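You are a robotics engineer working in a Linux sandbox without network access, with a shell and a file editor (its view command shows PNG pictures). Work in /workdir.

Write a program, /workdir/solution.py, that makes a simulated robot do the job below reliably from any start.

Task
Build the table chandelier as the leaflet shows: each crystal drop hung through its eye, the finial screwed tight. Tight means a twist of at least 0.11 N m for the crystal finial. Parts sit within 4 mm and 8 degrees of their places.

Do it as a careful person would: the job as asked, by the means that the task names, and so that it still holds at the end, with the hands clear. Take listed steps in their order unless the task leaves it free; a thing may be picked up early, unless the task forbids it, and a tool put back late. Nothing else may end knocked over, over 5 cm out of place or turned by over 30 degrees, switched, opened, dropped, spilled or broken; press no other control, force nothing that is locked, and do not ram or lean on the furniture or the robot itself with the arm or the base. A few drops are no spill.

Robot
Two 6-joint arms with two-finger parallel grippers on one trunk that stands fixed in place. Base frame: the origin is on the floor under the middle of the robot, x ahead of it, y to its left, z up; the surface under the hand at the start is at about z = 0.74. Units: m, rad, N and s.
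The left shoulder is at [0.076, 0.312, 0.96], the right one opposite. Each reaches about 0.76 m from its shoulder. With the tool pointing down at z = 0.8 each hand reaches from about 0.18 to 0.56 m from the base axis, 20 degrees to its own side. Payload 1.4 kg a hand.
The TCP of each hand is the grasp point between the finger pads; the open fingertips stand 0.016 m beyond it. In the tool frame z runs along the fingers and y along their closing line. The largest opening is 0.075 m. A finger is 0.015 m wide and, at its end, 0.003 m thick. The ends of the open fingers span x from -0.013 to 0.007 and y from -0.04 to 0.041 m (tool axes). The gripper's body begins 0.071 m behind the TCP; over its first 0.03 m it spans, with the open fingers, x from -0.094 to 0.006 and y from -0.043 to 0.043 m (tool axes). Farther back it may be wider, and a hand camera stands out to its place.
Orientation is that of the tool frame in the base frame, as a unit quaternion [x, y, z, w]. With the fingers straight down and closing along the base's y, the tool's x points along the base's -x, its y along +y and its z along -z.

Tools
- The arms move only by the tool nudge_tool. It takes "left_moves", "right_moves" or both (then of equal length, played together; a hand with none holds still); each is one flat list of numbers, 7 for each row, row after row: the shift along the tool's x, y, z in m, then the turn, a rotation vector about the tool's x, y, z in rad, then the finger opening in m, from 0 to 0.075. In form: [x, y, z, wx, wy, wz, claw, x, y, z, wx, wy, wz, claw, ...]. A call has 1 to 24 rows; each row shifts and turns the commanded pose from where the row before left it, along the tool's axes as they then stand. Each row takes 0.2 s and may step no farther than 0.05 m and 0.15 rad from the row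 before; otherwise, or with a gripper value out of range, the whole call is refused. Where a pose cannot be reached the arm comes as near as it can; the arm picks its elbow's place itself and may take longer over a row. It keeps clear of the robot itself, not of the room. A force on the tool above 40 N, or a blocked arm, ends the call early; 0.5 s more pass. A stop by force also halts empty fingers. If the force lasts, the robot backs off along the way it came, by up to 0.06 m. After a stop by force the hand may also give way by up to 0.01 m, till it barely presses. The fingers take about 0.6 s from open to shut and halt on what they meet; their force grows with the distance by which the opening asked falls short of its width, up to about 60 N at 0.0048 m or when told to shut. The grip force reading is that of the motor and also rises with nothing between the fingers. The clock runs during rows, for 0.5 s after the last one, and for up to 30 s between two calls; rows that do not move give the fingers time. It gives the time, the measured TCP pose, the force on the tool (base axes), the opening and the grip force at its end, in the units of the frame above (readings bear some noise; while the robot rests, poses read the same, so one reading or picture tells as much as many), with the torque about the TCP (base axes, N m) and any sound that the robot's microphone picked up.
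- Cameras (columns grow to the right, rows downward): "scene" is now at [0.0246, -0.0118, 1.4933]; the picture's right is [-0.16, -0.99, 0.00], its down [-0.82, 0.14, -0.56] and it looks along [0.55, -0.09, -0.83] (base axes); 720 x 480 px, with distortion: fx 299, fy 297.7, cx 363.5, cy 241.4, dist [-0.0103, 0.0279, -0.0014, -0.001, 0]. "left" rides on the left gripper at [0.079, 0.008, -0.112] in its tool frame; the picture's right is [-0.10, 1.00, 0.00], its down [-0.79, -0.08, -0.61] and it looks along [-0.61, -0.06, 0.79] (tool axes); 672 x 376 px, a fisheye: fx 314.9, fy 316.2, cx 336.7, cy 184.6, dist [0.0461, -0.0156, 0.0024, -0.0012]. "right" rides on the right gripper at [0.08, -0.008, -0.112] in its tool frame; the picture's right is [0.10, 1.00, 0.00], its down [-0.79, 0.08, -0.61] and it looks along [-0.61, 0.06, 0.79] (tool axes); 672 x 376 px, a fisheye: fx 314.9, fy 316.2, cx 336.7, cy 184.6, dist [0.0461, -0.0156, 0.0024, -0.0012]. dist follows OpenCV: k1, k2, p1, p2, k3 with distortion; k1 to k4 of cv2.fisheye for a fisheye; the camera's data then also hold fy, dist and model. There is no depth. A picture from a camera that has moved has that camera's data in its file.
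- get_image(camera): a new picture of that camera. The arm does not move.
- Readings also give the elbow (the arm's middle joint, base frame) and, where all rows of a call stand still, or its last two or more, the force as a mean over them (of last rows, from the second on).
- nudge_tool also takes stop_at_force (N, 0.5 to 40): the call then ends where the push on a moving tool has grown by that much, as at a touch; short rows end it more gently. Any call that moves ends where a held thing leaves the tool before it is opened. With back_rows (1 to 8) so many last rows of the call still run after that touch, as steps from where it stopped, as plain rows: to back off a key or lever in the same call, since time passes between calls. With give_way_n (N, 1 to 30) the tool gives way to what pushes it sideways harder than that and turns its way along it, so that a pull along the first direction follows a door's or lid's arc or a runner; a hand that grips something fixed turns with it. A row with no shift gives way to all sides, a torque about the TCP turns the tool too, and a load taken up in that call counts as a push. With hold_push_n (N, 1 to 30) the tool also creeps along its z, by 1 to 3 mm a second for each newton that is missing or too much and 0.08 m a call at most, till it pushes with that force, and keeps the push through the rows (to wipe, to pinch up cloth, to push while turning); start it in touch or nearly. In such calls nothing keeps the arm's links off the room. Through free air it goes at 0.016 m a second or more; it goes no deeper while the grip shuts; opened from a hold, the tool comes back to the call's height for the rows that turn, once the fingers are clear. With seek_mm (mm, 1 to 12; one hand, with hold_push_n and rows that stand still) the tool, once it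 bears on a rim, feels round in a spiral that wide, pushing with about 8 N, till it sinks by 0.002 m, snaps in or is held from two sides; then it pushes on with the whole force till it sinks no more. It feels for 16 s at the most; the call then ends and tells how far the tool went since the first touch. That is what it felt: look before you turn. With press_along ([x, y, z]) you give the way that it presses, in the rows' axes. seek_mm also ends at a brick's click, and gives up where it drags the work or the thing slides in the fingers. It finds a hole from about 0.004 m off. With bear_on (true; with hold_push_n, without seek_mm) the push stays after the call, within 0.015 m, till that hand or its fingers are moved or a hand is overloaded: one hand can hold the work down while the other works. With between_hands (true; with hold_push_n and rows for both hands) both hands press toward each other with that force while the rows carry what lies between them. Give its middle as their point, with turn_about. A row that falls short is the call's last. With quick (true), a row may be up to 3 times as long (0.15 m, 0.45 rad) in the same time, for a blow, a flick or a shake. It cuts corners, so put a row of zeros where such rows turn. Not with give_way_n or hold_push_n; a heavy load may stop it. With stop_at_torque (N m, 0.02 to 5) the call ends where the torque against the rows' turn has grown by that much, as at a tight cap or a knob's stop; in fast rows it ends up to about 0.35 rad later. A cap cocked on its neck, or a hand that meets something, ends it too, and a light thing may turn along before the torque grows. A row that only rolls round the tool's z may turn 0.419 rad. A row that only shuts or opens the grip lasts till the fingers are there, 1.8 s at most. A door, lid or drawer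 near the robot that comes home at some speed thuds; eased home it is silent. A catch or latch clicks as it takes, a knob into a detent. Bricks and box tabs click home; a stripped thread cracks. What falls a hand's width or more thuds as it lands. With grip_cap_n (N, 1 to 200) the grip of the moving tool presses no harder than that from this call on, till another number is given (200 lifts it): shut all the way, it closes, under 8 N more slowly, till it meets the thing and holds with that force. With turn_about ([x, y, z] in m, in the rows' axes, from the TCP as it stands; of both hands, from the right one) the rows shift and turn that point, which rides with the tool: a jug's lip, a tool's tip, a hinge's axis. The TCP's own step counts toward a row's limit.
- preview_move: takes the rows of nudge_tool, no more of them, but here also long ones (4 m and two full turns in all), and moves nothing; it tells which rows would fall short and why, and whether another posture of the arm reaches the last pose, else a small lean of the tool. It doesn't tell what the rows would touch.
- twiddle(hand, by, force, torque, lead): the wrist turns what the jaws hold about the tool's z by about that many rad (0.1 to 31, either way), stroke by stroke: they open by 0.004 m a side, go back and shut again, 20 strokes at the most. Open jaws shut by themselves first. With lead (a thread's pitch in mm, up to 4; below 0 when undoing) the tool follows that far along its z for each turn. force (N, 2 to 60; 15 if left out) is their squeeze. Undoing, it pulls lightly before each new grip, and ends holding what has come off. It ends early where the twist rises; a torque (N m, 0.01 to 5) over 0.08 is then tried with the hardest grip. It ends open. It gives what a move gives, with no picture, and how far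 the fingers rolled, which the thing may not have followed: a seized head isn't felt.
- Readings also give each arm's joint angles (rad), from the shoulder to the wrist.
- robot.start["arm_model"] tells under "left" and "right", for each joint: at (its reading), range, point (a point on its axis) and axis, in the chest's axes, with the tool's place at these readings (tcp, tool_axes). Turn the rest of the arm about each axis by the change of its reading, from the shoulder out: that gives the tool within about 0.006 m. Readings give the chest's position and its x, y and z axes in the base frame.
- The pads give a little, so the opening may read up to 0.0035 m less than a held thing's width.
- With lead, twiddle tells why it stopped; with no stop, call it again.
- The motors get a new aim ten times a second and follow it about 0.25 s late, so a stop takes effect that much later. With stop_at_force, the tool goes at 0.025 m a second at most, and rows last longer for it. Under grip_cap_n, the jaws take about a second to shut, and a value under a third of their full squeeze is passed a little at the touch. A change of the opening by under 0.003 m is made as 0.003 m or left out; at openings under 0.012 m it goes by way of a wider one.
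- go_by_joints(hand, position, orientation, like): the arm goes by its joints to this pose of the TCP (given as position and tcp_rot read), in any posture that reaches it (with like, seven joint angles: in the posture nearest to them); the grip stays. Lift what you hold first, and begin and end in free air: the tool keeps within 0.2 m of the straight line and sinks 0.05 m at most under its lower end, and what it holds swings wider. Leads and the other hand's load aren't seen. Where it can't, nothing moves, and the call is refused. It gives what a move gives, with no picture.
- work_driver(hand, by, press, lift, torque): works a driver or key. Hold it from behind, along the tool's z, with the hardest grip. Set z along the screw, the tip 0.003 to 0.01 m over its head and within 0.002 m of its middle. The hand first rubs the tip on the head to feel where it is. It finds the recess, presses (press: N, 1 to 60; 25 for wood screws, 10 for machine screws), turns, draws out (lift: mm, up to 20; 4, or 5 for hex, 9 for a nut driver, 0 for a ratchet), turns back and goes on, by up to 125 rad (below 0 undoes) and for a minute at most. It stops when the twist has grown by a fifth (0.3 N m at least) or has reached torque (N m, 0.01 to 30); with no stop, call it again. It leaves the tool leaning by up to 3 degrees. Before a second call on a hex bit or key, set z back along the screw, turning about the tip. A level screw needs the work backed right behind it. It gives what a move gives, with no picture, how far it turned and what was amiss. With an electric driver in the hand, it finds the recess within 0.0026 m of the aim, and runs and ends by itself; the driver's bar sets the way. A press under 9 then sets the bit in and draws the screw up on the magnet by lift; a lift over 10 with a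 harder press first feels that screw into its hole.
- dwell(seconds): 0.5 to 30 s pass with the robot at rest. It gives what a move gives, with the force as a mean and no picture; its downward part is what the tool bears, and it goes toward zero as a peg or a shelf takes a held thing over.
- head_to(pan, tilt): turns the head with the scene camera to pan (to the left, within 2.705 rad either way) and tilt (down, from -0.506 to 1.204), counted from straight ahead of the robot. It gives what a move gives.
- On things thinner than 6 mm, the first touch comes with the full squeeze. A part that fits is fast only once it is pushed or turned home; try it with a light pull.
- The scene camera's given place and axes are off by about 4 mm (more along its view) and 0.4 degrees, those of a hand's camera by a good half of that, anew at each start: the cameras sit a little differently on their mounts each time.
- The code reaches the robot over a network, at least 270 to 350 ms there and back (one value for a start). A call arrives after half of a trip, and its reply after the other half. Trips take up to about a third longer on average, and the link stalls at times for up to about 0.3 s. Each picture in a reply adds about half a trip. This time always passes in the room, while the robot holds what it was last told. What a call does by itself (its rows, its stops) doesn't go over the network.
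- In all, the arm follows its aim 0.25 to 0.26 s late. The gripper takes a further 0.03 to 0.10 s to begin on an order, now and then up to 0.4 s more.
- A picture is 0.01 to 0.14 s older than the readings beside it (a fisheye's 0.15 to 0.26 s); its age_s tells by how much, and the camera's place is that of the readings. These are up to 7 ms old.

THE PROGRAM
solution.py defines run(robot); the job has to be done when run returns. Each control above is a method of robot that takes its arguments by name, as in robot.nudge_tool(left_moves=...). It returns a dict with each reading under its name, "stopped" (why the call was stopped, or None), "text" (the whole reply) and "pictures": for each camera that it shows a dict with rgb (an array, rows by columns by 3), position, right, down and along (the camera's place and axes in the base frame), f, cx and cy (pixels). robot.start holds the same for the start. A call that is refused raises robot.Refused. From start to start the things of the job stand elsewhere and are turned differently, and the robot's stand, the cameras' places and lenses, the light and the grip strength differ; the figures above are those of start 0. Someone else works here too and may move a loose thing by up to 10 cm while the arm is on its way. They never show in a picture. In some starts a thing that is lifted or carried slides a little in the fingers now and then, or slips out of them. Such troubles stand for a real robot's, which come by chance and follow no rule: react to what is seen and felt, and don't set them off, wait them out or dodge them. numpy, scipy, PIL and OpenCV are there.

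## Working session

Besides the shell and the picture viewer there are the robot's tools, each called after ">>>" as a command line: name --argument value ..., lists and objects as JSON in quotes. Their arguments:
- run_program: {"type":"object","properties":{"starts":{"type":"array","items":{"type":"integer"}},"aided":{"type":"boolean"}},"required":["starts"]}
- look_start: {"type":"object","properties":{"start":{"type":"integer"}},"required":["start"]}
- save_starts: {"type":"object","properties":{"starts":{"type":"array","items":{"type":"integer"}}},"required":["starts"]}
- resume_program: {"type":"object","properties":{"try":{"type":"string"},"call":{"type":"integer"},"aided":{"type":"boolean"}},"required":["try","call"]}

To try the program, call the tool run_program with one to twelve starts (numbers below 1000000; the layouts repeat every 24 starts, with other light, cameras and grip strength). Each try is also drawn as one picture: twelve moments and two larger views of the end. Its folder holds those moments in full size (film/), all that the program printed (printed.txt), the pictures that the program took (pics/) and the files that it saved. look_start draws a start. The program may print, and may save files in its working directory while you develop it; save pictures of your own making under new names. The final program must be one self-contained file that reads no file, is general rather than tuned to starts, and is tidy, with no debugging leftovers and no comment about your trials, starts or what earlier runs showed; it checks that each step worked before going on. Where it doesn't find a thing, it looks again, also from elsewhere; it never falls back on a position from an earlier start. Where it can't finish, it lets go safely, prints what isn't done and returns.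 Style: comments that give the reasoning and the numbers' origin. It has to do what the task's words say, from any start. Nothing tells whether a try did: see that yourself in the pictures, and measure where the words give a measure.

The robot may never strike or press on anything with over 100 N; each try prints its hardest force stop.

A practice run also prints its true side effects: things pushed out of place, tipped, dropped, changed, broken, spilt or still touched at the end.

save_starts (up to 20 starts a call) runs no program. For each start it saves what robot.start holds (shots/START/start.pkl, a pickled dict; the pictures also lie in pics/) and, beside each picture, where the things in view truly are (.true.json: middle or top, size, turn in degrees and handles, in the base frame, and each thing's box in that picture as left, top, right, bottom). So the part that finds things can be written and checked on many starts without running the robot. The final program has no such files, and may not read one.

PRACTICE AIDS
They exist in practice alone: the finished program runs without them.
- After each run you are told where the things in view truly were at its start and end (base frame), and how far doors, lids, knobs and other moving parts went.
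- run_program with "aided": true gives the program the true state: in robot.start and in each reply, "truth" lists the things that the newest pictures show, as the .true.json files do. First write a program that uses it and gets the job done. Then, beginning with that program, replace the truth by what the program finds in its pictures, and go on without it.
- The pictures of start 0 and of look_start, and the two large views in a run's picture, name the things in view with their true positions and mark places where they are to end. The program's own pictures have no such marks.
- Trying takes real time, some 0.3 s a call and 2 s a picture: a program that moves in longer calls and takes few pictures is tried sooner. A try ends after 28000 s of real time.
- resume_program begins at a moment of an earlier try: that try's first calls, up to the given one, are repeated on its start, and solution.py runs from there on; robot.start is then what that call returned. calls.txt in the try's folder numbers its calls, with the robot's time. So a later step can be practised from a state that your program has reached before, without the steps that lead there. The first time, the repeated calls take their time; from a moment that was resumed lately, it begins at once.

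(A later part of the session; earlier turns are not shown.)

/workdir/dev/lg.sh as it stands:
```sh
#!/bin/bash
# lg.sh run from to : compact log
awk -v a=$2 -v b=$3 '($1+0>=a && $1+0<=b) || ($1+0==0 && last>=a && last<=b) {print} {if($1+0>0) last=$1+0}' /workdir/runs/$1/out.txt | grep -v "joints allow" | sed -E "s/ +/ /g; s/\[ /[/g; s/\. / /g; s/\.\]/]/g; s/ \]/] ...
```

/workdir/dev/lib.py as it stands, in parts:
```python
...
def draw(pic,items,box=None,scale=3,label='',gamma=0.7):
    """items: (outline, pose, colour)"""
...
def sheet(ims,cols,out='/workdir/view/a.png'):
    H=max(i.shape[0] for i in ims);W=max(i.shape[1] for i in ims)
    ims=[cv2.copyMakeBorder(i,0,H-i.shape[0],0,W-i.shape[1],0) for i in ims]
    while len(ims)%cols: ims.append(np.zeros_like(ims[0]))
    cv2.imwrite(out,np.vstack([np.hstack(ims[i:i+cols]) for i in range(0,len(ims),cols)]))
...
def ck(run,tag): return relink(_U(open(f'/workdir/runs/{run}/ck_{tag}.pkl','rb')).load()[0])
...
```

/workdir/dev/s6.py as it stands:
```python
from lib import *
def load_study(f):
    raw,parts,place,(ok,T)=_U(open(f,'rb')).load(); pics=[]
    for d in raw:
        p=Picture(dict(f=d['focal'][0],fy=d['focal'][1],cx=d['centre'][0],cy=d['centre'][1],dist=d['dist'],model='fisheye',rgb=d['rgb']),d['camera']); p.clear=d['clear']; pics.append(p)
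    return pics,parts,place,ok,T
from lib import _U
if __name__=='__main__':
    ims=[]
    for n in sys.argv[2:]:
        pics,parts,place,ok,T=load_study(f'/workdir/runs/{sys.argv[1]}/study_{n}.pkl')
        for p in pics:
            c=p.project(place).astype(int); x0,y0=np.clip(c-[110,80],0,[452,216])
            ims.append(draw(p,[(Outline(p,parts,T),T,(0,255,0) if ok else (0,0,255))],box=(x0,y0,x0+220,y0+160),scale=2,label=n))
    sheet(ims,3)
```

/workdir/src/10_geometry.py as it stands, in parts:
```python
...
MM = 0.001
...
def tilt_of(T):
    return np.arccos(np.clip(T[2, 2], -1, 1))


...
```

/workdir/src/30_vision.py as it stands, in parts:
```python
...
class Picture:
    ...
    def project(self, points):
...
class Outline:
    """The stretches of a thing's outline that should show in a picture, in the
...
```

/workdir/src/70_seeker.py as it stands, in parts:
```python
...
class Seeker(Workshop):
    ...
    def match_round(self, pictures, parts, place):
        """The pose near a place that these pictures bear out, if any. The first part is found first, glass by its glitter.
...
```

>>> run_program --starts '[74,75,76,77,78,66,53,79,80,81,82,83]'

```text
start 74: the program ran to its end; ended at 3743 s after 1539 calls; force stops 0; side effects: none; picture: runs/034_start74/film.png
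truly, at the start (base frame, m): chandelier foot middle [0.533, -0.116, 0.835], turned 40.0 degrees; large star middle [0.515, -0.337, 0.759], turned -41.0 degrees; crystal spacer middle [0.431, -0.433, 0.775], turned -86.0 degrees; small star middle [0.385, -0.328, 0.759], turned -41.0 degrees; clear crystal drop middle [0.539, 0.154, 0.804], turned -113.0 degrees; clear crystal drop middle [0.522, 0.113, 0.804], turned -113.0 degrees; clear crystal drop middle [0.505, 0.073, 0.804], turned -113.0 degrees; clear crystal drop middle [0.488, 0.032, 0.804], turned -113.0 degrees; pink crystal drop middle [0.47, 0.183, 0.796], turned -113.0 degrees; pink crystal drop middle [0.453, 0.143, 0.796], turned -113.0 degrees; pink crystal drop middle [0.436, 0.102, 0.796], turned -113.0 degrees; pink crystal drop middle [0.419, 0.061, 0.796], turned -113.0 degrees; purple crystal drop middle [0.401, 0.212, 0.788], turned -113.0 degrees; purple crystal drop middle [0.384, 0.172, 0.788], turned -113.0 degrees; purple crystal drop middle [0.367, 0.131, 0.788], turned -113.0 degrees; purple crystal drop middle [0.35, 0.091, 0.788], turned -113.0 degrees
truly, at the end (base frame, m): chandelier foot middle [0.318, -0.06, 0.835], turned 54.0 degrees; large star middle [0.318, -0.06, 0.844], turned 56.0 degrees; crystal spacer middle [0.319, -0.06, 0.878], turned -24.0 degrees; small star middle [0.318, -0.06, 0.912], turned -124.0 degrees; clear crystal drop middle [0.381, -0.103, 0.816], turned -144.0 degrees; clear crystal drop middle [0.275, -0.123, 0.816], turned 175.0 degrees; clear crystal drop middle [0.361, 0.003, 0.816], turned -153.0 degrees; clear crystal drop middle [0.256, -0.017, 0.816], turned -134.0 degrees; pink crystal drop middle [0.371, -0.05, 0.824], turned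 166.0 degrees; pink crystal drop middle [0.266, -0.07, 0.824], turned -155.0 degrees; pink crystal drop middle [0.309, -0.008, 0.824], turned -150.0 degrees; pink crystal drop middle [0.329, -0.114, 0.824], turned -154.0 degrees; purple crystal drop middle [0.401, 0.212, 0.788], turned -113.0 degrees; purple crystal drop middle [0.384, 0.172, 0.788], turned -113.0 degrees; purple crystal drop middle [0.367, 0.131, 0.788], turned -113.0 degrees; purple crystal drop middle [0.418, 0.013, 0.747], turned 63.0 degrees
Trouble with the large star: injected slip
Trouble with the large star: the large star does not go down
Trouble with the small star: injected slip
Trouble with the purple drop: injected slip
Trouble with the purple drop: the purple drop is nowhere to be seen
Trouble with the purple drop: the purple drop is nowhere to be seen
Trouble with the purple drop: the purple drop is nowhere to be seen
Trouble with the purple drop: the purple drop is nowhere to be seen
Trouble with the purple drop: the purple drop is nowhere to be seen
Trouble with the purple drop: the purple drop is nowhere to be seen
Trouble with the purple drop: the purple drop is nowhere to be seen
Gave up: the purple drop could not be put in place
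END ok calls 1539 pics 625 t 3742.8 cpu 503

start 75: the program ran to its end; ended at 2250 s after 905 calls; force stops 0; side effects: none; picture: runs/034_start75/film.png
truly, at the start (base frame, m): chandelier foot middle [0.522, -0.048, 0.835], turned -104.0 degrees; large star middle [0.508, -0.308, 0.759], turned -47.0 degrees; crystal spacer middle [0.415, -0.394, 0.775], turned -92.0 degrees; small star middle [0.379, -0.285, 0.759], turned -47.0 degrees; clear crystal drop middle [0.571, 0.21, 0.804], turned -116.0 degrees; clear crystal drop middle [0.552, 0.171, 0.804], turned -116.0 degrees; clear crystal drop middle [0.532, 0.131, 0.804], turned -116.0 degrees; clear crystal drop middle [0.513, 0.092, 0.804], turned -116.0 degrees; pink crystal drop middle [0.504, 0.243, 0.796], turned -116.0 degrees; pink crystal drop middle [0.485, 0.204, 0.796], turned -116.0 degrees; pink crystal drop middle [0.465, 0.164, 0.796], turned -116.0 degrees; pink crystal drop middle [0.446, 0.125, 0.796], turned -116.0 degrees; purple crystal drop middle [0.437, 0.276, 0.788], turned -116.0 degrees; purple crystal drop middle [0.417, 0.237, 0.788], turned -116.0 degrees; purple crystal drop middle [0.398, 0.198, 0.788], turned -116.0 degrees; purple crystal drop middle [0.378, 0.158, 0.788], turned -116.0 degrees
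truly, at the end (base frame, m): chandelier foot middle [0.321, -0.032, 0.835], turned -133.0 degrees; large star middle [0.321, -0.032, 0.844], turned -42.0 degrees; crystal spacer middle [0.322, -0.032, 0.878], turned -57.0 degrees; small star middle [0.321, -0.032, 0.912], turned -43.0 degrees; clear crystal drop middle [0.271, -0.089, 0.816], turned 148.0 degrees; clear crystal drop middle [0.378, -0.084, 0.816], turned -153.0 degrees; clear crystal drop middle [0.371, 0.024, 0.816], turned -152.0 degrees; clear crystal drop middle [0.264, 0.018, 0.816], turned -162.0 degrees; pink crystal drop middle [0.324, -0.086, 0.824], turned 167.0 degrees; pink crystal drop middle [0.375, -0.03, 0.824], turned 157.0 degrees; pink crystal drop middle [0.267, -0.036, 0.824], turned -105.0 degrees; pink crystal drop middle [0.318, 0.021, 0.824], turned -160.0 degrees; purple crystal drop middle [0.297, -0.06, 0.9], turned 147.0 degrees; purple crystal drop middle [0.348, -0.004, 0.9], turned 163.0 degrees; purple crystal drop middle [0.35, -0.058, 0.9], turned -164.0 degrees; purple crystal drop middle [0.294, -0.006, 0.9], turned -152.0 degrees
Trouble with the pink drop: the pink drop is not where it was believed to be
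Trouble with the clear drop: the large star is not where it was believed to be
Trouble with the spacer: the spacer is not where it was believed to be
Trouble with the small star: the small star is not where it was believed to be
Trouble with the finial: the finial is not where it was believed to be
The chandelier is built.
END ok calls 905 pics 227 t 2250.2 cpu 184

start 76: the program ran to its end; ended at 2388 s after 1002 calls; force stops 0; side effects: none; picture: runs/034_start76/film.png
truly, at the start (base frame, m): chandelier foot middle [0.593, 0.012, 0.835], turned -127.0 degrees; large star middle [0.616, -0.249, 0.759], turned -41.0 degrees; crystal spacer middle [0.533, -0.345, 0.775], turned -86.0 degrees; small star middle [0.485, -0.241, 0.759], turned -41.0 degrees; clear crystal drop middle [0.613, 0.345, 0.804], turned -79.0 degrees; clear crystal drop middle [0.621, 0.302, 0.804], turned -79.0 degrees; clear crystal drop middle [0.629, 0.259, 0.804], turned -79.0 degrees; clear crystal drop middle [0.637, 0.215, 0.804], turned -79.0 degrees; pink crystal drop middle [0.54, 0.331, 0.796], turned -79.0 degrees; pink crystal drop middle [0.548, 0.288, 0.796], turned -79.0 degrees; pink crystal drop middle [0.556, 0.245, 0.796], turned -79.0 degrees; pink crystal drop middle [0.564, 0.202, 0.796], turned -79.0 degrees; purple crystal drop middle [0.466, 0.318, 0.788], turned -79.0 degrees; purple crystal drop middle [0.474, 0.274, 0.788], turned -79.0 degrees; purple crystal drop middle [0.482, 0.231, 0.788], turned -79.0 degrees; purple crystal drop middle [0.49, 0.188, 0.788], turned -79.0 degrees
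truly, at the end (base frame, m): chandelier foot middle [0.42, -0.053, 0.835], turned -117.0 degrees; large star middle [0.42, -0.054, 0.844], turned -26.0 degrees; crystal spacer middle [0.533, -0.345, 0.775], turned -86.0 degrees; small star middle [0.485, -0.241, 0.759], turned -41.0 degrees; clear crystal drop middle [0.613, 0.345, 0.804], turned -79.0 degrees; clear crystal drop middle [0.621, 0.302, 0.804], turned -79.0 degrees; clear crystal drop middle [0.629, 0.258, 0.804], turned -79.0 degrees; clear crystal drop middle [0.58, 0.068, 0.747], turned -120.0 degrees; pink crystal drop middle [0.438, -0.106, 0.824], turned -86.0 degrees; pink crystal drop middle [0.471, -0.037, 0.824], turned -175.0 degrees; pink crystal drop middle [0.37, -0.071, 0.824], turned -87.0 degrees; pink crystal drop middle [0.403, -0.004, 0.824], turned -123.0 degrees; purple crystal drop middle [0.466, 0.317, 0.788], turned -79.0 degrees; purple crystal drop middle [0.474, 0.274, 0.788], turned -79.0 degrees; purple crystal drop middle [0.482, 0.231, 0.788], turned -79.0 degrees; purple crystal drop middle [0.49, 0.188, 0.788], turned -79.0 degrees
Trouble with the pink drop: the pink drop does not go down
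Trouble with the clear drop: injected slip
Trouble with the clear drop: the clear drop is nowhere to be seen
Trouble with the clear drop: the clear drop is nowhere to be seen
Trouble with the clear drop: the clear drop is nowhere to be seen
Trouble with the clear drop: the clear drop is nowhere to be seen
Trouble with the clear drop: the left arm does not get where it is sent
Trouble with the clear drop: the left hand cannot get at the clear drop
Trouble with the clear drop: the left hand cannot get at the clear drop
Gave up: the clear drop could not be put in place
Not done: the small star is not in place; the spacer is not in place; the finial is not in place; the purple d
END ok calls 1002 pics 431 t 2388.2 cpu 335

start 77: the program ran to its end; ended at 2096 s after 849 calls; force stops 0; side effects: none; picture: runs/034_start77/film.png
truly, at the start (base frame, m): chandelier foot middle [0.513, 0.022, 0.835], turned 30.0 degrees; large star middle [0.55, -0.208, 0.759], turned -45.0 degrees; crystal spacer middle [0.46, -0.298, 0.775], turned -90.0 degrees; small star middle [0.42, -0.19, 0.759], turned -45.0 degrees; clear crystal drop middle [0.659, 0.296, 0.804], turned -113.0 degrees; clear crystal drop middle [0.642, 0.256, 0.804], turned -113.0 degrees; clear crystal drop middle [0.625, 0.215, 0.804], turned -113.0 degrees; clear crystal drop middle [0.607, 0.175, 0.804], turned -113.0 degrees; pink crystal drop middle [0.59, 0.326, 0.796], turned -113.0 degrees; pink crystal drop middle [0.573, 0.285, 0.796], turned -113.0 degrees; pink crystal drop middle [0.556, 0.245, 0.796], turned -113.0 degrees; pink crystal drop middle [0.538, 0.204, 0.796], turned -113.0 degrees; purple crystal drop middle [0.521, 0.355, 0.788], turned -113.0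 degrees; purple crystal drop middle [0.504, 0.315, 0.788], turned -113.0 degrees; purple crystal drop middle [0.487, 0.274, 0.788], turned -113.0 degrees; purple crystal drop middle [0.469, 0.234, 0.788], turned -113.0 degrees
truly, at the end (base frame, m): chandelier foot middle [0.365, -0.037, 0.835], turned 57.0 degrees; large star middle [0.365, -0.037, 0.844], turned -30.0 degrees; crystal spacer middle [0.365, -0.038, 0.878], turned -48.0 degrees; small star middle [0.365, -0.038, 0.912], turned -32.0 degrees; clear crystal drop middle [0.432, -0.076, 0.816], turned -151.0 degrees; clear crystal drop middle [0.327, -0.104, 0.816], turned -170.0 degrees; clear crystal drop middle [0.404, 0.028, 0.816], turned -160.0 degrees; clear crystal drop middle [0.3, 0.0, 0.816], turned -151.0 degrees; pink crystal drop middle [0.417, -0.023, 0.824], turned -119.0 degrees; pink crystal drop middle [0.38, -0.089, 0.824], turned 179.0 degrees; pink crystal drop middle [0.314, -0.051, 0.824], turned -132.0 degrees; pink crystal drop middle [0.352, 0.014, 0.824], turned -169.0 degrees; purple crystal drop middle [0.385, -0.005, 0.9], turned 169.0 degrees; purple crystal drop middle [0.346, -0.07, 0.9], turned 179.0 degrees; purple crystal drop middle [0.398, -0.058, 0.9], turned -149.0 degrees; purple crystal drop middle [0.333, -0.018, 0.9], turned -148.0 degrees
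Trouble with the small star: injected slip
Trouble with the finial: injected slip
The chandelier is built.
END ok calls 849 pics 188 t 2095.4 cpu 132

start 78: the program ran to its end; ended at 3565 s after 1426 calls; force stops 0; side effects: none; picture: runs/034_start78/film.png
truly, at the start (base frame, m): chandelier foot middle [0.572, 0.004, 0.835], turned -15.0 degrees; large star middle [0.571, -0.249, 0.759], turned -40.0 degrees; crystal spacer middle [0.489, -0.346, 0.775], turned -85.0 degrees; small star middle [0.44, -0.242, 0.759], turned -40.0 degrees; clear crystal drop middle [0.565, 0.287, 0.804], turned -101.0 degrees; clear crystal drop middle [0.557, 0.244, 0.804], turned -101.0 degrees; clear crystal drop middle [0.548, 0.2, 0.804], turned -101.0 degrees; clear crystal drop middle [0.54, 0.157, 0.804], turned -101.0 degrees; pink crystal drop middle [0.492, 0.301, 0.796], turned -101.0 degrees; pink crystal drop middle [0.483, 0.258, 0.796], turned -101.0 degrees; pink crystal drop middle [0.475, 0.215, 0.796], turned -101.0 degrees; pink crystal drop middle [0.466, 0.171, 0.796], turned -101.0 degrees; purple crystal drop middle [0.418, 0.315, 0.788], turned -101.0 degrees; purple crystal drop middle [0.41, 0.272, 0.788], turned -101.0 degrees; purple crystal drop middle [0.401, 0.229, 0.788], turned -101.0 degrees; purple crystal drop middle [0.393, 0.186, 0.788], turned -101.0 degrees
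truly, at the end (base frame, m): chandelier foot middle [0.368, -0.04, 0.835], turned -29.0 degrees; large star middle [0.369, -0.04, 0.844], turned -31.0 degrees; crystal spacer middle [0.489, -0.346, 0.775], turned -85.0 degrees; small star middle [0.44, -0.242, 0.759], turned -40.0 degrees; clear crystal drop middle [0.565, 0.287, 0.804], turned -101.0 degrees; clear crystal drop middle [0.557, 0.244, 0.804], turned -101.0 degrees; clear crystal drop middle [0.548, 0.2, 0.804], turned -101.0 degrees; clear crystal drop middle [0.54, 0.157, 0.804], turned -101.0 degrees; pink crystal drop middle [0.492, 0.301, 0.796], turned -101.0 degrees; pink crystal drop middle [0.523, 0.118, 0.747], turned 81.0 degrees; pink crystal drop middle [0.317, -0.053, 0.824], turned -141.0 degrees; pink crystal drop middle [0.355, 0.011, 0.824], turned -148.0 degrees; purple crystal drop middle [0.418, 0.315, 0.788], turned -101.0 degrees; purple crystal drop middle [0.41, 0.272, 0.788], turned -101.0 degrees; purple crystal drop middle [0.401, 0.229, 0.788], turned -101.0 degrees; purple crystal drop middle [0.393, 0.186, 0.788], turned -101.0 degrees
Trouble with the pink drop: injected slip
Trouble with the pink drop: the pink drop is nowhere to be seen
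Trouble with the pink drop: the pink drop is nowhere to be seen
Trouble with the pink drop: the pink drop is nowhere to be seen
Trouble with the pink drop: the pink drop is nowhere to be seen
Trouble with the pink drop: the pink drop is nowhere to be seen
Trouble with the pink drop: the pink drop is nowhere to be seen
Trouble with the pink drop: the pink drop is nowhere to be seen
Gave up: the pink drop could not be put in place
Not done: the small star is not in place; the spacer is not in place; the finial is not in place; the purple d
END ok calls 1426 pics 628 t 3565.0 cpu 466

start 66: the program ran to its end; ended at 1920 s after 803 calls; force stops 0; side effects: none; picture: runs/034_start66/film.png
truly, at the start (base frame, m): chandelier foot middle [0.437, -0.06, 0.835], turned 109.0 degrees; large star middle [0.52, -0.282, 0.759], turned -34.0 degrees; crystal spacer middle [0.449, -0.388, 0.775], turned -79.0 degrees; small star middle [0.389, -0.29, 0.759], turned -34.0 degrees; clear crystal drop middle [0.51, 0.255, 0.804], turned -71.0 degrees; clear crystal drop middle [0.524, 0.213, 0.804], turned -71.0 degrees; clear crystal drop middle [0.538, 0.172, 0.804], turned -71.0 degrees; clear crystal drop middle [0.552, 0.13, 0.804], turned -71.0 degrees; pink crystal drop middle [0.438, 0.231, 0.796], turned -71.0 degrees; pink crystal drop middle [0.453, 0.189, 0.796], turned -71.0 degrees; pink crystal drop middle [0.467, 0.148, 0.796], turned -71.0 degrees; pink crystal drop middle [0.481, 0.106, 0.796], turned -71.0 degrees; purple crystal drop middle [0.367, 0.207, 0.788], turned -71.0 degrees; purple crystal drop middle [0.382, 0.165, 0.788], turned -71.0 degrees; purple crystal drop middle [0.396, 0.124, 0.788], turned -71.0 degrees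; purple crystal drop middle [0.41, 0.082, 0.788], turned -71.0 degrees
truly, at the end (base frame, m): chandelier foot middle [0.326, -0.047, 0.835], turned 142.0 degrees; large star middle [0.325, -0.047, 0.844], turned 53.0 degrees; crystal spacer middle [0.325, -0.046, 0.878], turned -29.0 degrees; small star middle [0.325, -0.047, 0.912], turned -38.0 degrees; clear crystal drop middle [0.28, -0.107, 0.816], turned -168.0 degrees; clear crystal drop middle [0.37, 0.013, 0.816], turned -118.0 degrees; clear crystal drop middle [0.265, -0.002, 0.816], turned -117.0 degrees; clear crystal drop middle [0.387, -0.092, 0.816], turned -106.0 degrees; pink crystal drop middle [0.379, -0.039, 0.824], turned -177.0 degrees; pink crystal drop middle [0.318, 0.006, 0.824], turned -147.0 degrees; pink crystal drop middle [0.273, -0.055, 0.824], turned -117.0 degrees; pink crystal drop middle [0.334, -0.1, 0.824], turned -127.0 degrees; purple crystal drop middle [0.302, -0.076, 0.9], turned -146.0 degrees; purple crystal drop middle [0.355, -0.07, 0.9], turned -108.0 degrees; purple crystal drop middle [0.348, -0.016, 0.9], turned -128.0 degrees; purple crystal drop middle [0.296, -0.023, 0.9], turned -98.0 degrees
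The chandelier is built.
END ok calls 803 pics 166 t 1920.2 cpu 116

start 53: the program ran to its end; ended at 1879 s after 768 calls; force stops 0; side effects: none; picture: runs/034_start53/film.png
truly, at the start (base frame, m): chandelier foot middle [0.513, 0.022, 0.835], turned 30.0 degrees; large star middle [0.55, -0.208, 0.759], turned -45.0 degrees; crystal spacer middle [0.46, -0.298, 0.775], turned -90.0 degrees; small star middle [0.42, -0.19, 0.759], turned -45.0 degrees; clear crystal drop middle [0.659, 0.296, 0.804], turned -113.0 degrees; clear crystal drop middle [0.642, 0.256, 0.804], turned -113.0 degrees; clear crystal drop middle [0.625, 0.215, 0.804], turned -113.0 degrees; clear crystal drop middle [0.607, 0.175, 0.804], turned -113.0 degrees; pink crystal drop middle [0.59, 0.326, 0.796], turned -113.0 degrees; pink crystal drop middle [0.573, 0.285, 0.796], turned -113.0 degrees; pink crystal drop middle [0.556, 0.245, 0.796], turned -113.0 degrees; pink crystal drop middle [0.538, 0.204, 0.796], turned -113.0 degrees; purple crystal drop middle [0.521, 0.355, 0.788], turned -113.0 degrees; purple crystal drop middle [0.504, 0.315, 0.788], turned -113.0 degrees; purple crystal drop middle [0.487, 0.274, 0.788], turned -113.0 degrees; purple crystal drop middle [0.469, 0.234, 0.788], turned -113.0 degrees
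truly, at the end (base frame, m): chandelier foot middle [0.369, -0.042, 0.835], turned 57.0 degrees; large star middle [0.37, -0.042, 0.844], turned -32.0 degrees; crystal spacer middle [0.37, -0.041, 0.878], turned -52.0 degrees; small star middle [0.37, -0.042, 0.912], turned -34.0 degrees; clear crystal drop middle [0.434, -0.082, 0.816], turned -152.0 degrees; clear crystal drop middle [0.33, -0.106, 0.816], turned -168.0 degrees; clear crystal drop middle [0.41, 0.023, 0.816], turned -165.0 degrees; clear crystal drop middle [0.306, -0.002, 0.816], turned -153.0 degrees; pink crystal drop middle [0.382, -0.095, 0.824], turned 178.0 degrees; pink crystal drop middle [0.422, -0.03, 0.824], turned 169.0 degrees; pink crystal drop middle [0.318, -0.053, 0.824], turned -122.0 degrees; pink crystal drop middle [0.358, 0.01, 0.824], turned -173.0 degrees; purple crystal drop middle [0.349, -0.073, 0.9], turned 146.0 degrees; purple crystal drop middle [0.402, -0.063, 0.9], turned -170.0 degrees; purple crystal drop middle [0.391, -0.01, 0.9], turned -135.0 degrees; purple crystal drop middle [0.339, -0.021, 0.9], turned -156.0 degrees
The chandelier is built.
END ok calls 768 pics 162 t 1879.1 cpu 109

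start 79: the program ran to its end; ended at 2093 s after 856 calls; force stops 0; side effects: none; picture: runs/034_start79/film.png
truly, at the start (base frame, m): chandelier foot middle [0.613, 0.051, 0.835], turned -85.0 degrees; large star middle [0.587, -0.205, 0.759], turned -49.0 degrees; crystal spacer middle [0.492, -0.289, 0.775], turned -94.0 degrees; small star middle [0.459, -0.179, 0.759], turned -49.0 degrees; clear crystal drop middle [0.546, 0.362, 0.804], turned -86.0 degrees; clear crystal drop middle [0.549, 0.318, 0.804], turned -86.0 degrees; clear crystal drop middle [0.552, 0.274, 0.804], turned -86.0 degrees; clear crystal drop middle [0.556, 0.23, 0.804], turned -86.0 degrees; pink crystal drop middle [0.472, 0.357, 0.796], turned -86.0 degrees; pink crystal drop middle [0.475, 0.313, 0.796], turned -86.0 degrees; pink crystal drop middle [0.478, 0.269, 0.796], turned -86.0 degrees; pink crystal drop middle [0.481, 0.225, 0.796], turned -86.0 degrees; purple crystal drop middle [0.397, 0.352, 0.788], turned -86.0 degrees; purple crystal drop middle [0.4, 0.308, 0.788], turned -86.0 degrees; purple crystal drop middle [0.403, 0.264, 0.788], turned -86.0 degrees; purple crystal drop middle [0.406, 0.22, 0.788], turned -86.0 degrees
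truly, at the end (base frame, m): chandelier foot middle [0.41, -0.045, 0.835], turned -127.0 degrees; large star middle [0.41, -0.045, 0.844], turned -36.0 degrees; crystal spacer middle [0.411, -0.045, 0.878], turned -80.0 degrees; small star middle [0.41, -0.045, 0.912], turned -37.0 degrees; clear crystal drop middle [0.472, -0.09, 0.816], turned -159.0 degrees; clear crystal drop middle [0.366, -0.107, 0.816], turned 163.0 degrees; clear crystal drop middle [0.454, 0.016, 0.816], turned -145.0 degrees; clear crystal drop middle [0.349, -0.001, 0.816], turned -137.0 degrees; pink crystal drop middle [0.419, -0.098, 0.824], turned -107.0 degrees; pink crystal drop middle [0.464, -0.037, 0.824], turned 174.0 degrees; pink crystal drop middle [0.358, -0.054, 0.824], turned -104.0 degrees; pink crystal drop middle [0.402, 0.008, 0.824], turned -154.0 degrees; purple crystal drop middle [0.388, -0.076, 0.9], turned 172.0 degrees; purple crystal drop middle [0.433, -0.015, 0.9], turned -175.0 degrees; purple crystal drop middle [0.441, -0.069, 0.9], turned -136.0 degrees; purple crystal drop middle [0.381, -0.023, 0.9], turned -128.0 degrees
Trouble with the large star: the foot is not where it was believed to be
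The chandelier is built.
END ok calls 856 pics 190 t 2092.9 cpu 134

start 80: the program ran to its end; ended at 2026 s after 837 calls; force stops 0; side effects: none; picture: runs/034_start80/film.png
truly, at the start (base frame, m): chandelier foot middle [0.468, 0.005, 0.835], turned -15.0 degrees; large star middle [0.503, -0.228, 0.759], turned -26.0 degrees; crystal spacer middle [0.447, -0.343, 0.775], turned -71.0 degrees; small star middle [0.374, -0.254, 0.759], turned -26.0 degrees; clear crystal drop middle [0.589, 0.294, 0.804], turned -114.0 degrees; clear crystal drop middle [0.571, 0.253, 0.804], turned -114.0 degrees; clear crystal drop middle [0.553, 0.213, 0.804], turned -114.0 degrees; clear crystal drop middle [0.535, 0.173, 0.804], turned -114.0 degrees; pink crystal drop middle [0.521, 0.324, 0.796], turned -114.0 degrees; pink crystal drop middle [0.503, 0.284, 0.796], turned -114.0 degrees; pink crystal drop middle [0.485, 0.244, 0.796], turned -114.0 degrees; pink crystal drop middle [0.467, 0.204, 0.796], turned -114.0 degrees; purple crystal drop middle [0.452, 0.355, 0.788], turned -114.0 degrees; purple crystal drop middle [0.434, 0.315, 0.788], turned -114.0 degrees; purple crystal drop middle [0.416, 0.275, 0.788], turned -114.0 degrees; purple crystal drop middle [0.398, 0.235, 0.788], turned -114.0 degrees
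truly, at the end (base frame, m): chandelier foot middle [0.317, -0.037, 0.835], turned -47.0 degrees; large star middle [0.317, -0.037, 0.844], turned 46.0 degrees; crystal spacer middle [0.317, -0.037, 0.878], turned -25.0 degrees; small star middle [0.317, -0.037, 0.912], turned -48.0 degrees; clear crystal drop middle [0.265, -0.092, 0.816], turned 125.0 degrees; clear crystal drop middle [0.372, -0.09, 0.816], turned -152.0 degrees; clear crystal drop middle [0.368, 0.017, 0.816], turned -166.0 degrees; clear crystal drop middle [0.262, 0.015, 0.816], turned -167.0 degrees; pink crystal drop middle [0.37, -0.035, 0.824], turned -122.0 degrees; pink crystal drop middle [0.264, -0.039, 0.824], turned 176.0 degrees; pink crystal drop middle [0.319, -0.091, 0.824], turned 165.0 degrees; pink crystal drop middle [0.315, 0.016, 0.824], turned 177.0 degrees; purple crystal drop middle [0.345, -0.012, 0.9], turned 146.0 degrees; purple crystal drop middle [0.29, -0.063, 0.9], turned 139.0 degrees; purple crystal drop middle [0.292, -0.01, 0.9], turned 180.0 degrees; purple crystal drop middle [0.343, -0.066, 0.9], turned -167.0 degrees
Trouble with the large star: the foot is not where it was believed to be
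Trouble with the large star: the large star does not go down
The chandelier is built.
END ok calls 837 pics 183 t 2025.9 cpu 133

start 81: the program ran to its end; ended at 1790 s after 727 calls; force stops 0; side effects: none; picture: runs/034_start81/film.png
truly, at the start (base frame, m): chandelier foot middle [0.462, 0.003, 0.835], turned 92.0 degrees; large star middle [0.507, -0.198, 0.759], turned -43.0 degrees; crystal spacer middle [0.419, -0.29, 0.775], turned -88.0 degrees; small star middle [0.376, -0.183, 0.759], turned -43.0 degrees; clear crystal drop middle [0.559, 0.274, 0.804], turned -87.0 degrees; clear crystal drop middle [0.561, 0.23, 0.804], turned -87.0 degrees; clear crystal drop middle [0.564, 0.186, 0.804], turned -87.0 degrees; clear crystal drop middle [0.566, 0.143, 0.804], turned -87.0 degrees; pink crystal drop middle [0.484, 0.27, 0.796], turned -87.0 degrees; pink crystal drop middle [0.486, 0.226, 0.796], turned -87.0 degrees; pink crystal drop middle [0.489, 0.182, 0.796], turned -87.0 degrees; pink crystal drop middle [0.491, 0.138, 0.796], turned -87.0 degrees; purple crystal drop middle [0.409, 0.266, 0.788], turned -87.0 degrees; purple crystal drop middle [0.411, 0.222, 0.788], turned -87.0 degrees; purple crystal drop middle [0.414, 0.178, 0.788], turned -87.0 degrees; purple crystal drop middle [0.416, 0.134, 0.788], turned -87.0 degrees
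truly, at the end (base frame, m): chandelier foot middle [0.317, -0.038, 0.835], turned 55.0 degrees; large star middle [0.316, -0.038, 0.844], turned 57.0 degrees; crystal spacer middle [0.317, -0.038, 0.878], turned -43.0 degrees; small star middle [0.317, -0.038, 0.912], turned -35.0 degrees; clear crystal drop middle [0.275, -0.101, 0.816], turned -170.0 degrees; clear crystal drop middle [0.357, 0.026, 0.816], turned -130.0 degrees; clear crystal drop middle [0.254, 0.004, 0.816], turned -123.0 degrees; clear crystal drop middle [0.381, -0.079, 0.816], turned -113.0 degrees; pink crystal drop middle [0.37, -0.027, 0.824], turned -112.0 degrees; pink crystal drop middle [0.265, -0.049, 0.824], turned -142.0 degrees; pink crystal drop middle [0.328, -0.091, 0.824], turned -145.0 degrees; pink crystal drop middle [0.306, 0.015, 0.824], turned -144.0 degrees; purple crystal drop middle [0.338, -0.007, 0.9], turned -164.0 degrees; purple crystal drop middle [0.294, -0.069, 0.9], turned -167.0 degrees; purple crystal drop middle [0.285, -0.017, 0.9], turned -128.0 degrees; purple crystal drop middle [0.347, -0.06, 0.9], turned -115.0 degrees
The chandelier is built.
END ok calls 727 pics 157 t 1789.8 cpu 110

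start 82: the program ran to its end; ended at 1870 s after 756 calls; force stops 0; side effects: none; picture: runs/034_start82/film.png
truly, at the start (base frame, m): chandelier foot middle [0.474, -0.055, 0.835], turned -93.0 degrees; large star middle [0.554, -0.303, 0.759], turned -45.0 degrees; crystal spacer middle [0.465, -0.393, 0.775], turned -90.0 degrees; small star middle [0.424, -0.285, 0.759], turned -45.0 degrees; clear crystal drop middle [0.544, 0.268, 0.804], turned -96.0 degrees; clear crystal drop middle [0.539, 0.224, 0.804], turned -96.0 degrees; clear crystal drop middle [0.535, 0.18, 0.804], turned -96.0 degrees; clear crystal drop middle [0.53, 0.136, 0.804], turned -96.0 degrees; pink crystal drop middle [0.469, 0.275, 0.796], turned -96.0 degrees; pink crystal drop middle [0.465, 0.232, 0.796], turned -96.0 degrees; pink crystal drop middle [0.46, 0.188, 0.796], turned -96.0 degrees; pink crystal drop middle [0.456, 0.144, 0.796], turned -96.0 degrees; purple crystal drop middle [0.395, 0.283, 0.788], turned -96.0 degrees; purple crystal drop middle [0.39, 0.239, 0.788], turned -96.0 degrees; purple crystal drop middle [0.385, 0.196, 0.788], turned -96.0 degrees; purple crystal drop middle [0.381, 0.152, 0.788], turned -96.0 degrees
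truly, at the end (base frame, m): chandelier foot middle [0.37, -0.04, 0.835], turned -121.0 degrees; large star middle [0.37, -0.04, 0.844], turned -31.0 degrees; crystal spacer middle [0.369, -0.039, 0.878], turned -40.0 degrees; small star middle [0.37, -0.04, 0.912], turned -29.0 degrees; clear crystal drop middle [0.434, -0.08, 0.816], turned -141.0 degrees; clear crystal drop middle [0.33, -0.105, 0.816], turned 179.0 degrees; clear crystal drop middle [0.409, 0.024, 0.816], turned -130.0 degrees; clear crystal drop middle [0.305, -0.001, 0.816], turned -131.0 degrees; pink crystal drop middle [0.421, -0.028, 0.824], turned -170.0 degrees; pink crystal drop middle [0.382, -0.092, 0.824], turned -163.0 degrees; pink crystal drop middle [0.318, -0.053, 0.824], turned -102.0 degrees; pink crystal drop middle [0.357, 0.012, 0.824], turned -142.0 degrees; purple crystal drop middle [0.352, -0.073, 0.9], turned 179.0 degrees; purple crystal drop middle [0.388, -0.007, 0.9], turned -167.0 degrees; purple crystal drop middle [0.403, -0.059, 0.9], turned -130.0 degrees; purple crystal drop middle [0.337, -0.021, 0.9], turned -120.0 degrees
The chandelier is built.
END ok calls 756 pics 158 t 1869.8 cpu 105

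start 83: the program ran to its end; ended at 2003 s after 804 calls; force stops 0; side effects: none; picture: runs/034_start83/film.png
truly, at the start (base frame, m): chandelier foot middle [0.576, 0.002, 0.835], turned 169.0 degrees; large star middle [0.591, -0.244, 0.759], turned -44.0 degrees; crystal spacer middle [0.503, -0.336, 0.775], turned -89.0 degrees; small star middle [0.46, -0.229, 0.759], turned -44.0 degrees; clear crystal drop middle [0.6, 0.282, 0.804], turned -83.0 degrees; clear crystal drop middle [0.606, 0.238, 0.804], turned -83.0 degrees; clear crystal drop middle [0.611, 0.194, 0.804], turned -83.0 degrees; clear crystal drop middle [0.617, 0.151, 0.804], turned -83.0 degrees; pink crystal drop middle [0.526, 0.272, 0.796], turned -83.0 degrees; pink crystal drop middle [0.531, 0.229, 0.796], turned -83.0 degrees; pink crystal drop middle [0.537, 0.185, 0.796], turned -83.0 degrees; pink crystal drop middle [0.542, 0.141, 0.796], turned -83.0 degrees; purple crystal drop middle [0.452, 0.263, 0.788], turned -83.0 degrees; purple crystal drop middle [0.457, 0.22, 0.788], turned -83.0 degrees; purple crystal drop middle [0.462, 0.176, 0.788], turned -83.0 degrees; purple crystal drop middle [0.468, 0.132, 0.788], turned -83.0 degrees
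truly, at the end (base frame, m): chandelier foot middle [0.419, -0.049, 0.835], turned 138.0 degrees; large star middle [0.419, -0.049, 0.844], turned -40.0 degrees; crystal spacer middle [0.419, -0.049, 0.878], turned -57.0 degrees; small star middle [0.419, -0.049, 0.912], turned -42.0 degrees; clear crystal drop middle [0.478, -0.097, 0.816], turned -162.0 degrees; clear crystal drop middle [0.371, -0.108, 0.816], turned -153.0 degrees; clear crystal drop middle [0.467, 0.01, 0.816], turned -128.0 degrees; clear crystal drop middle [0.361, -0.001, 0.816], turned -128.0 degrees; pink crystal drop middle [0.425, -0.103, 0.824], turned -103.0 degrees; pink crystal drop middle [0.473, -0.044, 0.824], turned -167.0 degrees; pink crystal drop middle [0.366, -0.054, 0.824], turned -100.0 degrees; pink crystal drop middle [0.414, 0.005, 0.824], turned -149.0 degrees; purple crystal drop middle [0.395, -0.078, 0.9], turned -172.0 degrees; purple crystal drop middle [0.448, -0.075, 0.9], turned -133.0 degrees; purple crystal drop middle [0.445, -0.021, 0.9], turned -159.0 degrees; purple crystal drop middle [0.391, -0.024, 0.9], turned -117.0 degrees
The chandelier is built.
END ok calls 804 pics 163 t 2002.6 cpu 110
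```

```bash
cd /workdir; for r in 74 76 78; do echo == $r; grep -E "FAULT drop (pink|clear|purple)|STUDY (pink|clear|purple)|joint fit" runs/034_start$r/out.txt | awk '/FAULT/{f=1} f' | head -14 | cut -c1-120; done
```

```text
== 74
 517 1226.4 FAULT drop purple drop at [364.7  36.2 962.4]
 533 1260.2    joint fit 0.50 [439.4   4.1 748.2] tilt 0
 533 1260.2    joint fit 0.16 [439.4   4.3 748.3] tilt 84
 533 1260.2    joint fit 0.04 [436.4   4.8 757.4] tilt 0
 533 1260.2    joint fit 0.02 [436.2   4.8 757.2] tilt 0
 533 1260.2 STUDY purple drop [440.5   7.8 758. ] False [358.5  65.8 740. ] tilt 0 dir 0 share 0.02
 539 1274.6 STUDY purple drop [382.5  75.8 758. ] False [358.5  65.8 740. ] tilt 0 dir 0 share 0.02
 545 1289.8    joint fit 0.20 [413.5  15.9 748.2] tilt 0
 545 1289.8    joint fit 0.12 [413.7  16.1 748.2] tilt 84
 545 1289.8    joint fit 0.24 [404.1  20.6 758.5] tilt 0
 545 1289.8    joint fit 0.12 [404.2  20.6 758.5] tilt 0
 545 1289.8 STUDY purple drop [358.5  65.8 740. ] False [358.5  65.8 740. ] tilt 0 dir 0 share 0.12
 552 1311.5 STUDY purple drop [358.5 -24.2 740. ] False [358.5  65.8 740. ] tilt 0 dir 0 share 0.12
 558 1327.4 STUDY purple drop [268.5  65.8 740. ] False [358.5  65.8 740. ] tilt 0 dir 0 share 0.12
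== 76
 243  616.0 FAULT drop clear drop at [547.3  89.3 986. ]
 259  649.7    joint fit 0.48 [596.1  59.  748. ] tilt 0
 259  649.7    joint fit 0.37 [596.8  59.3 747.8] tilt 86
 259  649.7    joint fit 0.36 [585.2  50.8 758.8] tilt 0
 259  649.7    joint fit 0.17 [585.3  50.8 758.8] tilt 0
 259  649.7 STUDY clear drop [604.4  53.7 758. ] False [590.4 153.7 740. ] tilt 0 dir 0 share 0.17
 265  664.8 STUDY clear drop [698.4 257.7 758. ] False [590.4 153.7 740. ] tilt 0 dir 0 share 0.17
 271  679.0    joint fit 0.39 [569.4 122.  744.5] tilt 0
 271  679.0    joint fit 0.19 [569.4 122.2 744.2] tilt 92
 271  679.0    joint fit 0.26 [645.4 121.5 745.3] tilt 0
 271  679.0    joint fit 0.07 [645.3 121.7 745.2] tilt 90
 271  679.0 STUDY clear drop [590.4 153.7 740. ] False [590.4 153.7 740. ] tilt 0 dir 0 share 0.07
 277  692.5    joint fit 0.21 [568.2 118.1 745. ] tilt 0
 277  692.5    joint fit 0.16 [568.5 118.3 745.1] tilt 90
== 78
 180  441.8 FAULT drop pink drop at [480.6 122.7 931. ]
 196  476.1    joint fit 0.24 [529.3 118.8 745.4] tilt 0
 196  476.1    joint fit 0.16 [529.4 118.9 745.4] tilt 90
 196  476.1    joint fit 0.35 [552.3 111.5 747.5] tilt 0
 196  476.1    joint fit 0.46 [552.5 111.6 747.2] tilt 88
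 196  476.1 STUDY pink drop [548.9 108.3 758. ] False [482.9 190.3 740. ] tilt 0 dir 0 share 0.46
 202  492.2    joint fit 0.12 [529.1 118.1 745.5] tilt 0
 202  492.2    joint fit 0.20 [528.9 117.8 745.5] tilt 91
 202  492.2 STUDY pink drop [498.9 118.3 758. ] False [482.9 190.3 740. ] tilt 0 dir 0 share 0.20
 208  507.5 STUDY pink drop [482.9 190.3 740. ] False [482.9 190.3 740. ] tilt 0 dir 0 share 0.20
 214  523.2    joint fit 0.23 [530.1 118.5 744.5] tilt 0
 214  523.2    joint fit 0.16 [530.2 118.4 744.6] tilt 92
 214  523.2    joint fit 0.22 [507.9 125.5 745. ] tilt 0
 214  523.2    joint fit 0.20 [508.  125.7 744.9] tilt 90
```

```bash
cd /workdir/dev && cat > t2.py <<'EOF'
from s6 import *
ims=[]
for run,n,c in (('034_start74',533,(435,5,748)),('034_start76',259,(590,62,748)),('034_start78',196,(535,115,748))):
    pics,parts,place,ok,T=load_study(f'/workdir/runs/{run}/study_{n}.pkl')
    for p in pics:
        u=p.project(np.array(c)*MM).astype(int); x0,y0=np.clip(u-[80,60],0,[512,256])
        ims.append(draw(p,[],box=(x0,y0,x0+160,y0+120),scale=3,label=str(n)))
sheet(ims,3)
EOF
python t2.py
```

```text
(no output)
```

View /workdir/view/a.png

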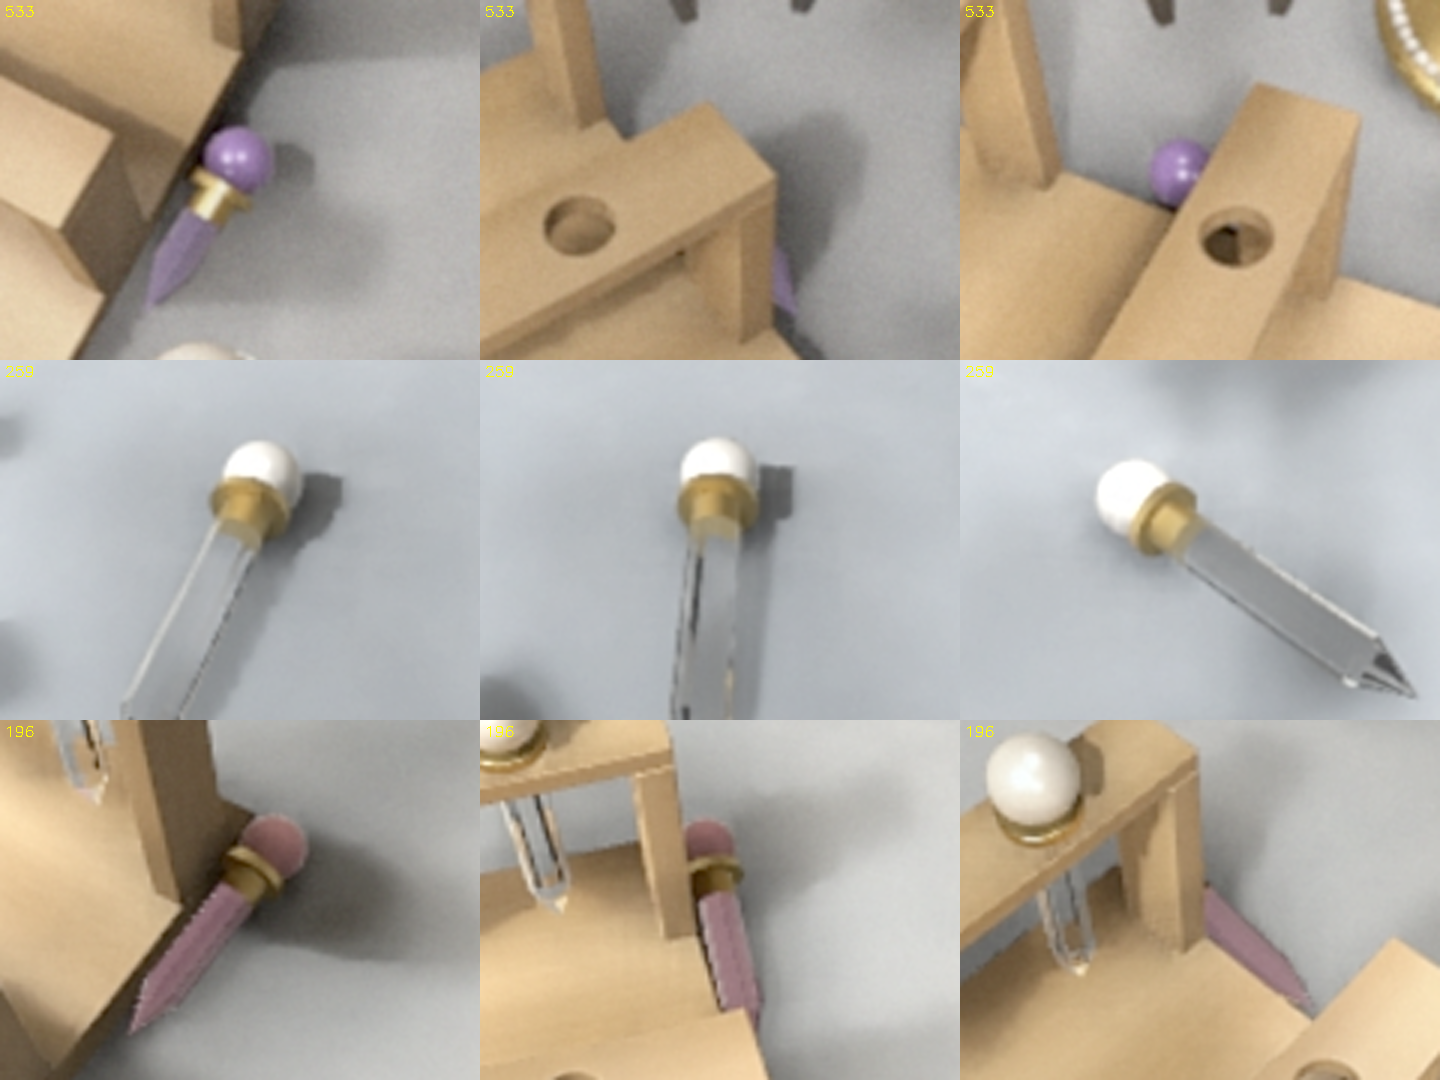

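```bash
cd /workdir && for f in runs/0[2-3]*/out.txt; do grep -B1 -E "slipped out|slides in" $f | grep -A1 -E "^ *[0-9]" | paste - - | awk -v f=${f#runs/} '{n=split($0,a,"\t"); print f, $1, $2, a[2]}' | cut -c1-140; done; echo; echo runs with full logs: $(grep -l "The chandelier is built" runs/*/out.txt | wc -l); grep -h "see_load" runs/03[1-4]*/out.txt | wc -l
```

```text
runs with full logs: 36
1689
```

```bash
cd /workdir/dev && cat > t2.py <<'EOF'
from s6 import *
ims=[]
job=ck('034_start76',sorted(int(f.split('_')[-1][:-4]) for f in glob.glob('/workdir/runs/034_start76/ck_*'))[-1])
pics,parts,place,ok,T=load_study(f'/workdir/runs/034_start76/study_259.pkl')
_jf=joint_fit; R=[]
import lib
def jf(*a):
    r=_jf(*a); R.append((a[2],r)); return r
lib.joint_fit=jf
job.match_round(pics,parts,place)
for T0,(T,s) in R[:2]:
    print(T0[:3,3]*1e3,T[:3,3]*1e3,T[:3,2],s)
    for p in pics:
        u=p.project(T[:3,3]).astype(int); x0,y0=np.clip(u-[80,30],0,[512,256])
        ims.append(draw(p,[(Outline(p,parts,T),T,(0,255,0))],box=(x0,y0,x0+160,y0+120),scale=3) if tilt_of(T)>0.5 else draw(p,[(Outline(p,parts[:1],T),T,(0,255,0))],box=(x0,y0,x0+160,y0+120),scale=3))
sheet(ims,3)
EOF
python t2.py; W=150 ./lg.sh 034_start76 250 259
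```

```text
[596.86  58.7  748.  ] [596.08  59.03 748.01] [0. 0. 1.] 0.48148148148148145
[596.08  59.03 748.01] [596.82  59.33 747.79] [ 0.86 -0.51  0.07] 0.3669724770642202
 250 631.4 mv l 11 at [220 530 1000] [45 0] err [0 -0.2 0.5] [0.1 0.1 -0.2] w 0.00 tw -0.04
 252 632.8 see 252_scene mat 0.98 86/88 sd [5 5 0.3] d [-3.1 3.8 -0] [0 0 0]
 252 632.8 see 252_scene rack 0.94 163/174 sd [5 5 0.3] d [4.1 1 -0] [0 0 -0.4]
 252 632.8 see 252_scene leaflet 0.99 130/131 sd [5 5 0.3] d [-0.1 -0.1 0] [0 0 0]
 252 632.8 see 252_scene foot 0.93 87/94 sd [5 5 0.3] d [2.4 0.2 -0] [0 0 -1.3]
 252 632.8 see 252_scene small star 0.60 33/55 sd [5 5 0.3] d [-1 2.3 -0] [0 0 0]
 252 632.8 SURVEY 0.3460000000000002 [('foot', [417.0, -50.0, 740.0], 64), ('large star', [417.0, -50.0, 834.0], -26), ('small star', [482.0, -238.0, 
 253 638.1 mv l 13 at [503 376 917] [15 17] err [-1.5 -0.7 -0.5] [-0.3 0.3 0.2] w 0.00 tw 0.03
 254 642.2 mv l 12 at [563 52 830] [-9 30] err [0.9 -1.3 2.7] [-0.3 -0.2 0] w 0.00 tw 0.00
 255 642.2 see 255_left rack 0.90 168/638 sd [0.9 1 1] d [-1.3 1.3 -0] [0.1 0.1 0.2]
 256 645.3 mv l 3 at [564 63 830] [-24 30] err [-1 0.5 -0.6] [-0.1 0.2 0] w 0.00 tw -0.01
 257 645.3 see 257_left rack 0.91 134/832 sd [0.8 0.9 0.8] d [0.2 0 0.5] [0 -0.1 -0]
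 258 649.7 mv l 6 at [582 89 830] [-69 30] err [-0.5 -0.4 0.6] [0 0.2 -0.3] w 0.00 tw -0.02
 259 649.7 see 259_left rack 0.85 35/1880 sd [1 1 0.9] d [0.5 -0.4 0.4] [0 -0.1 -0.1]
 259 649.7 joint fit 0.48 [596.1 59 748] tilt 0
 259 649.7 joint fit 0.37 [596.8 59.3 747.8] tilt 86
 259 649.7 joint fit 0.36 [585.2 50.8 758.8] tilt 0
 259 649.7 joint fit 0.17 [585.3 50.8 758.8] tilt 0
 259 649.7 STUDY clear drop [604.4 53.7 758] False [590.4 153.7 740] tilt 0 dir 0 share 0.17
 259 649.7 truth []
```

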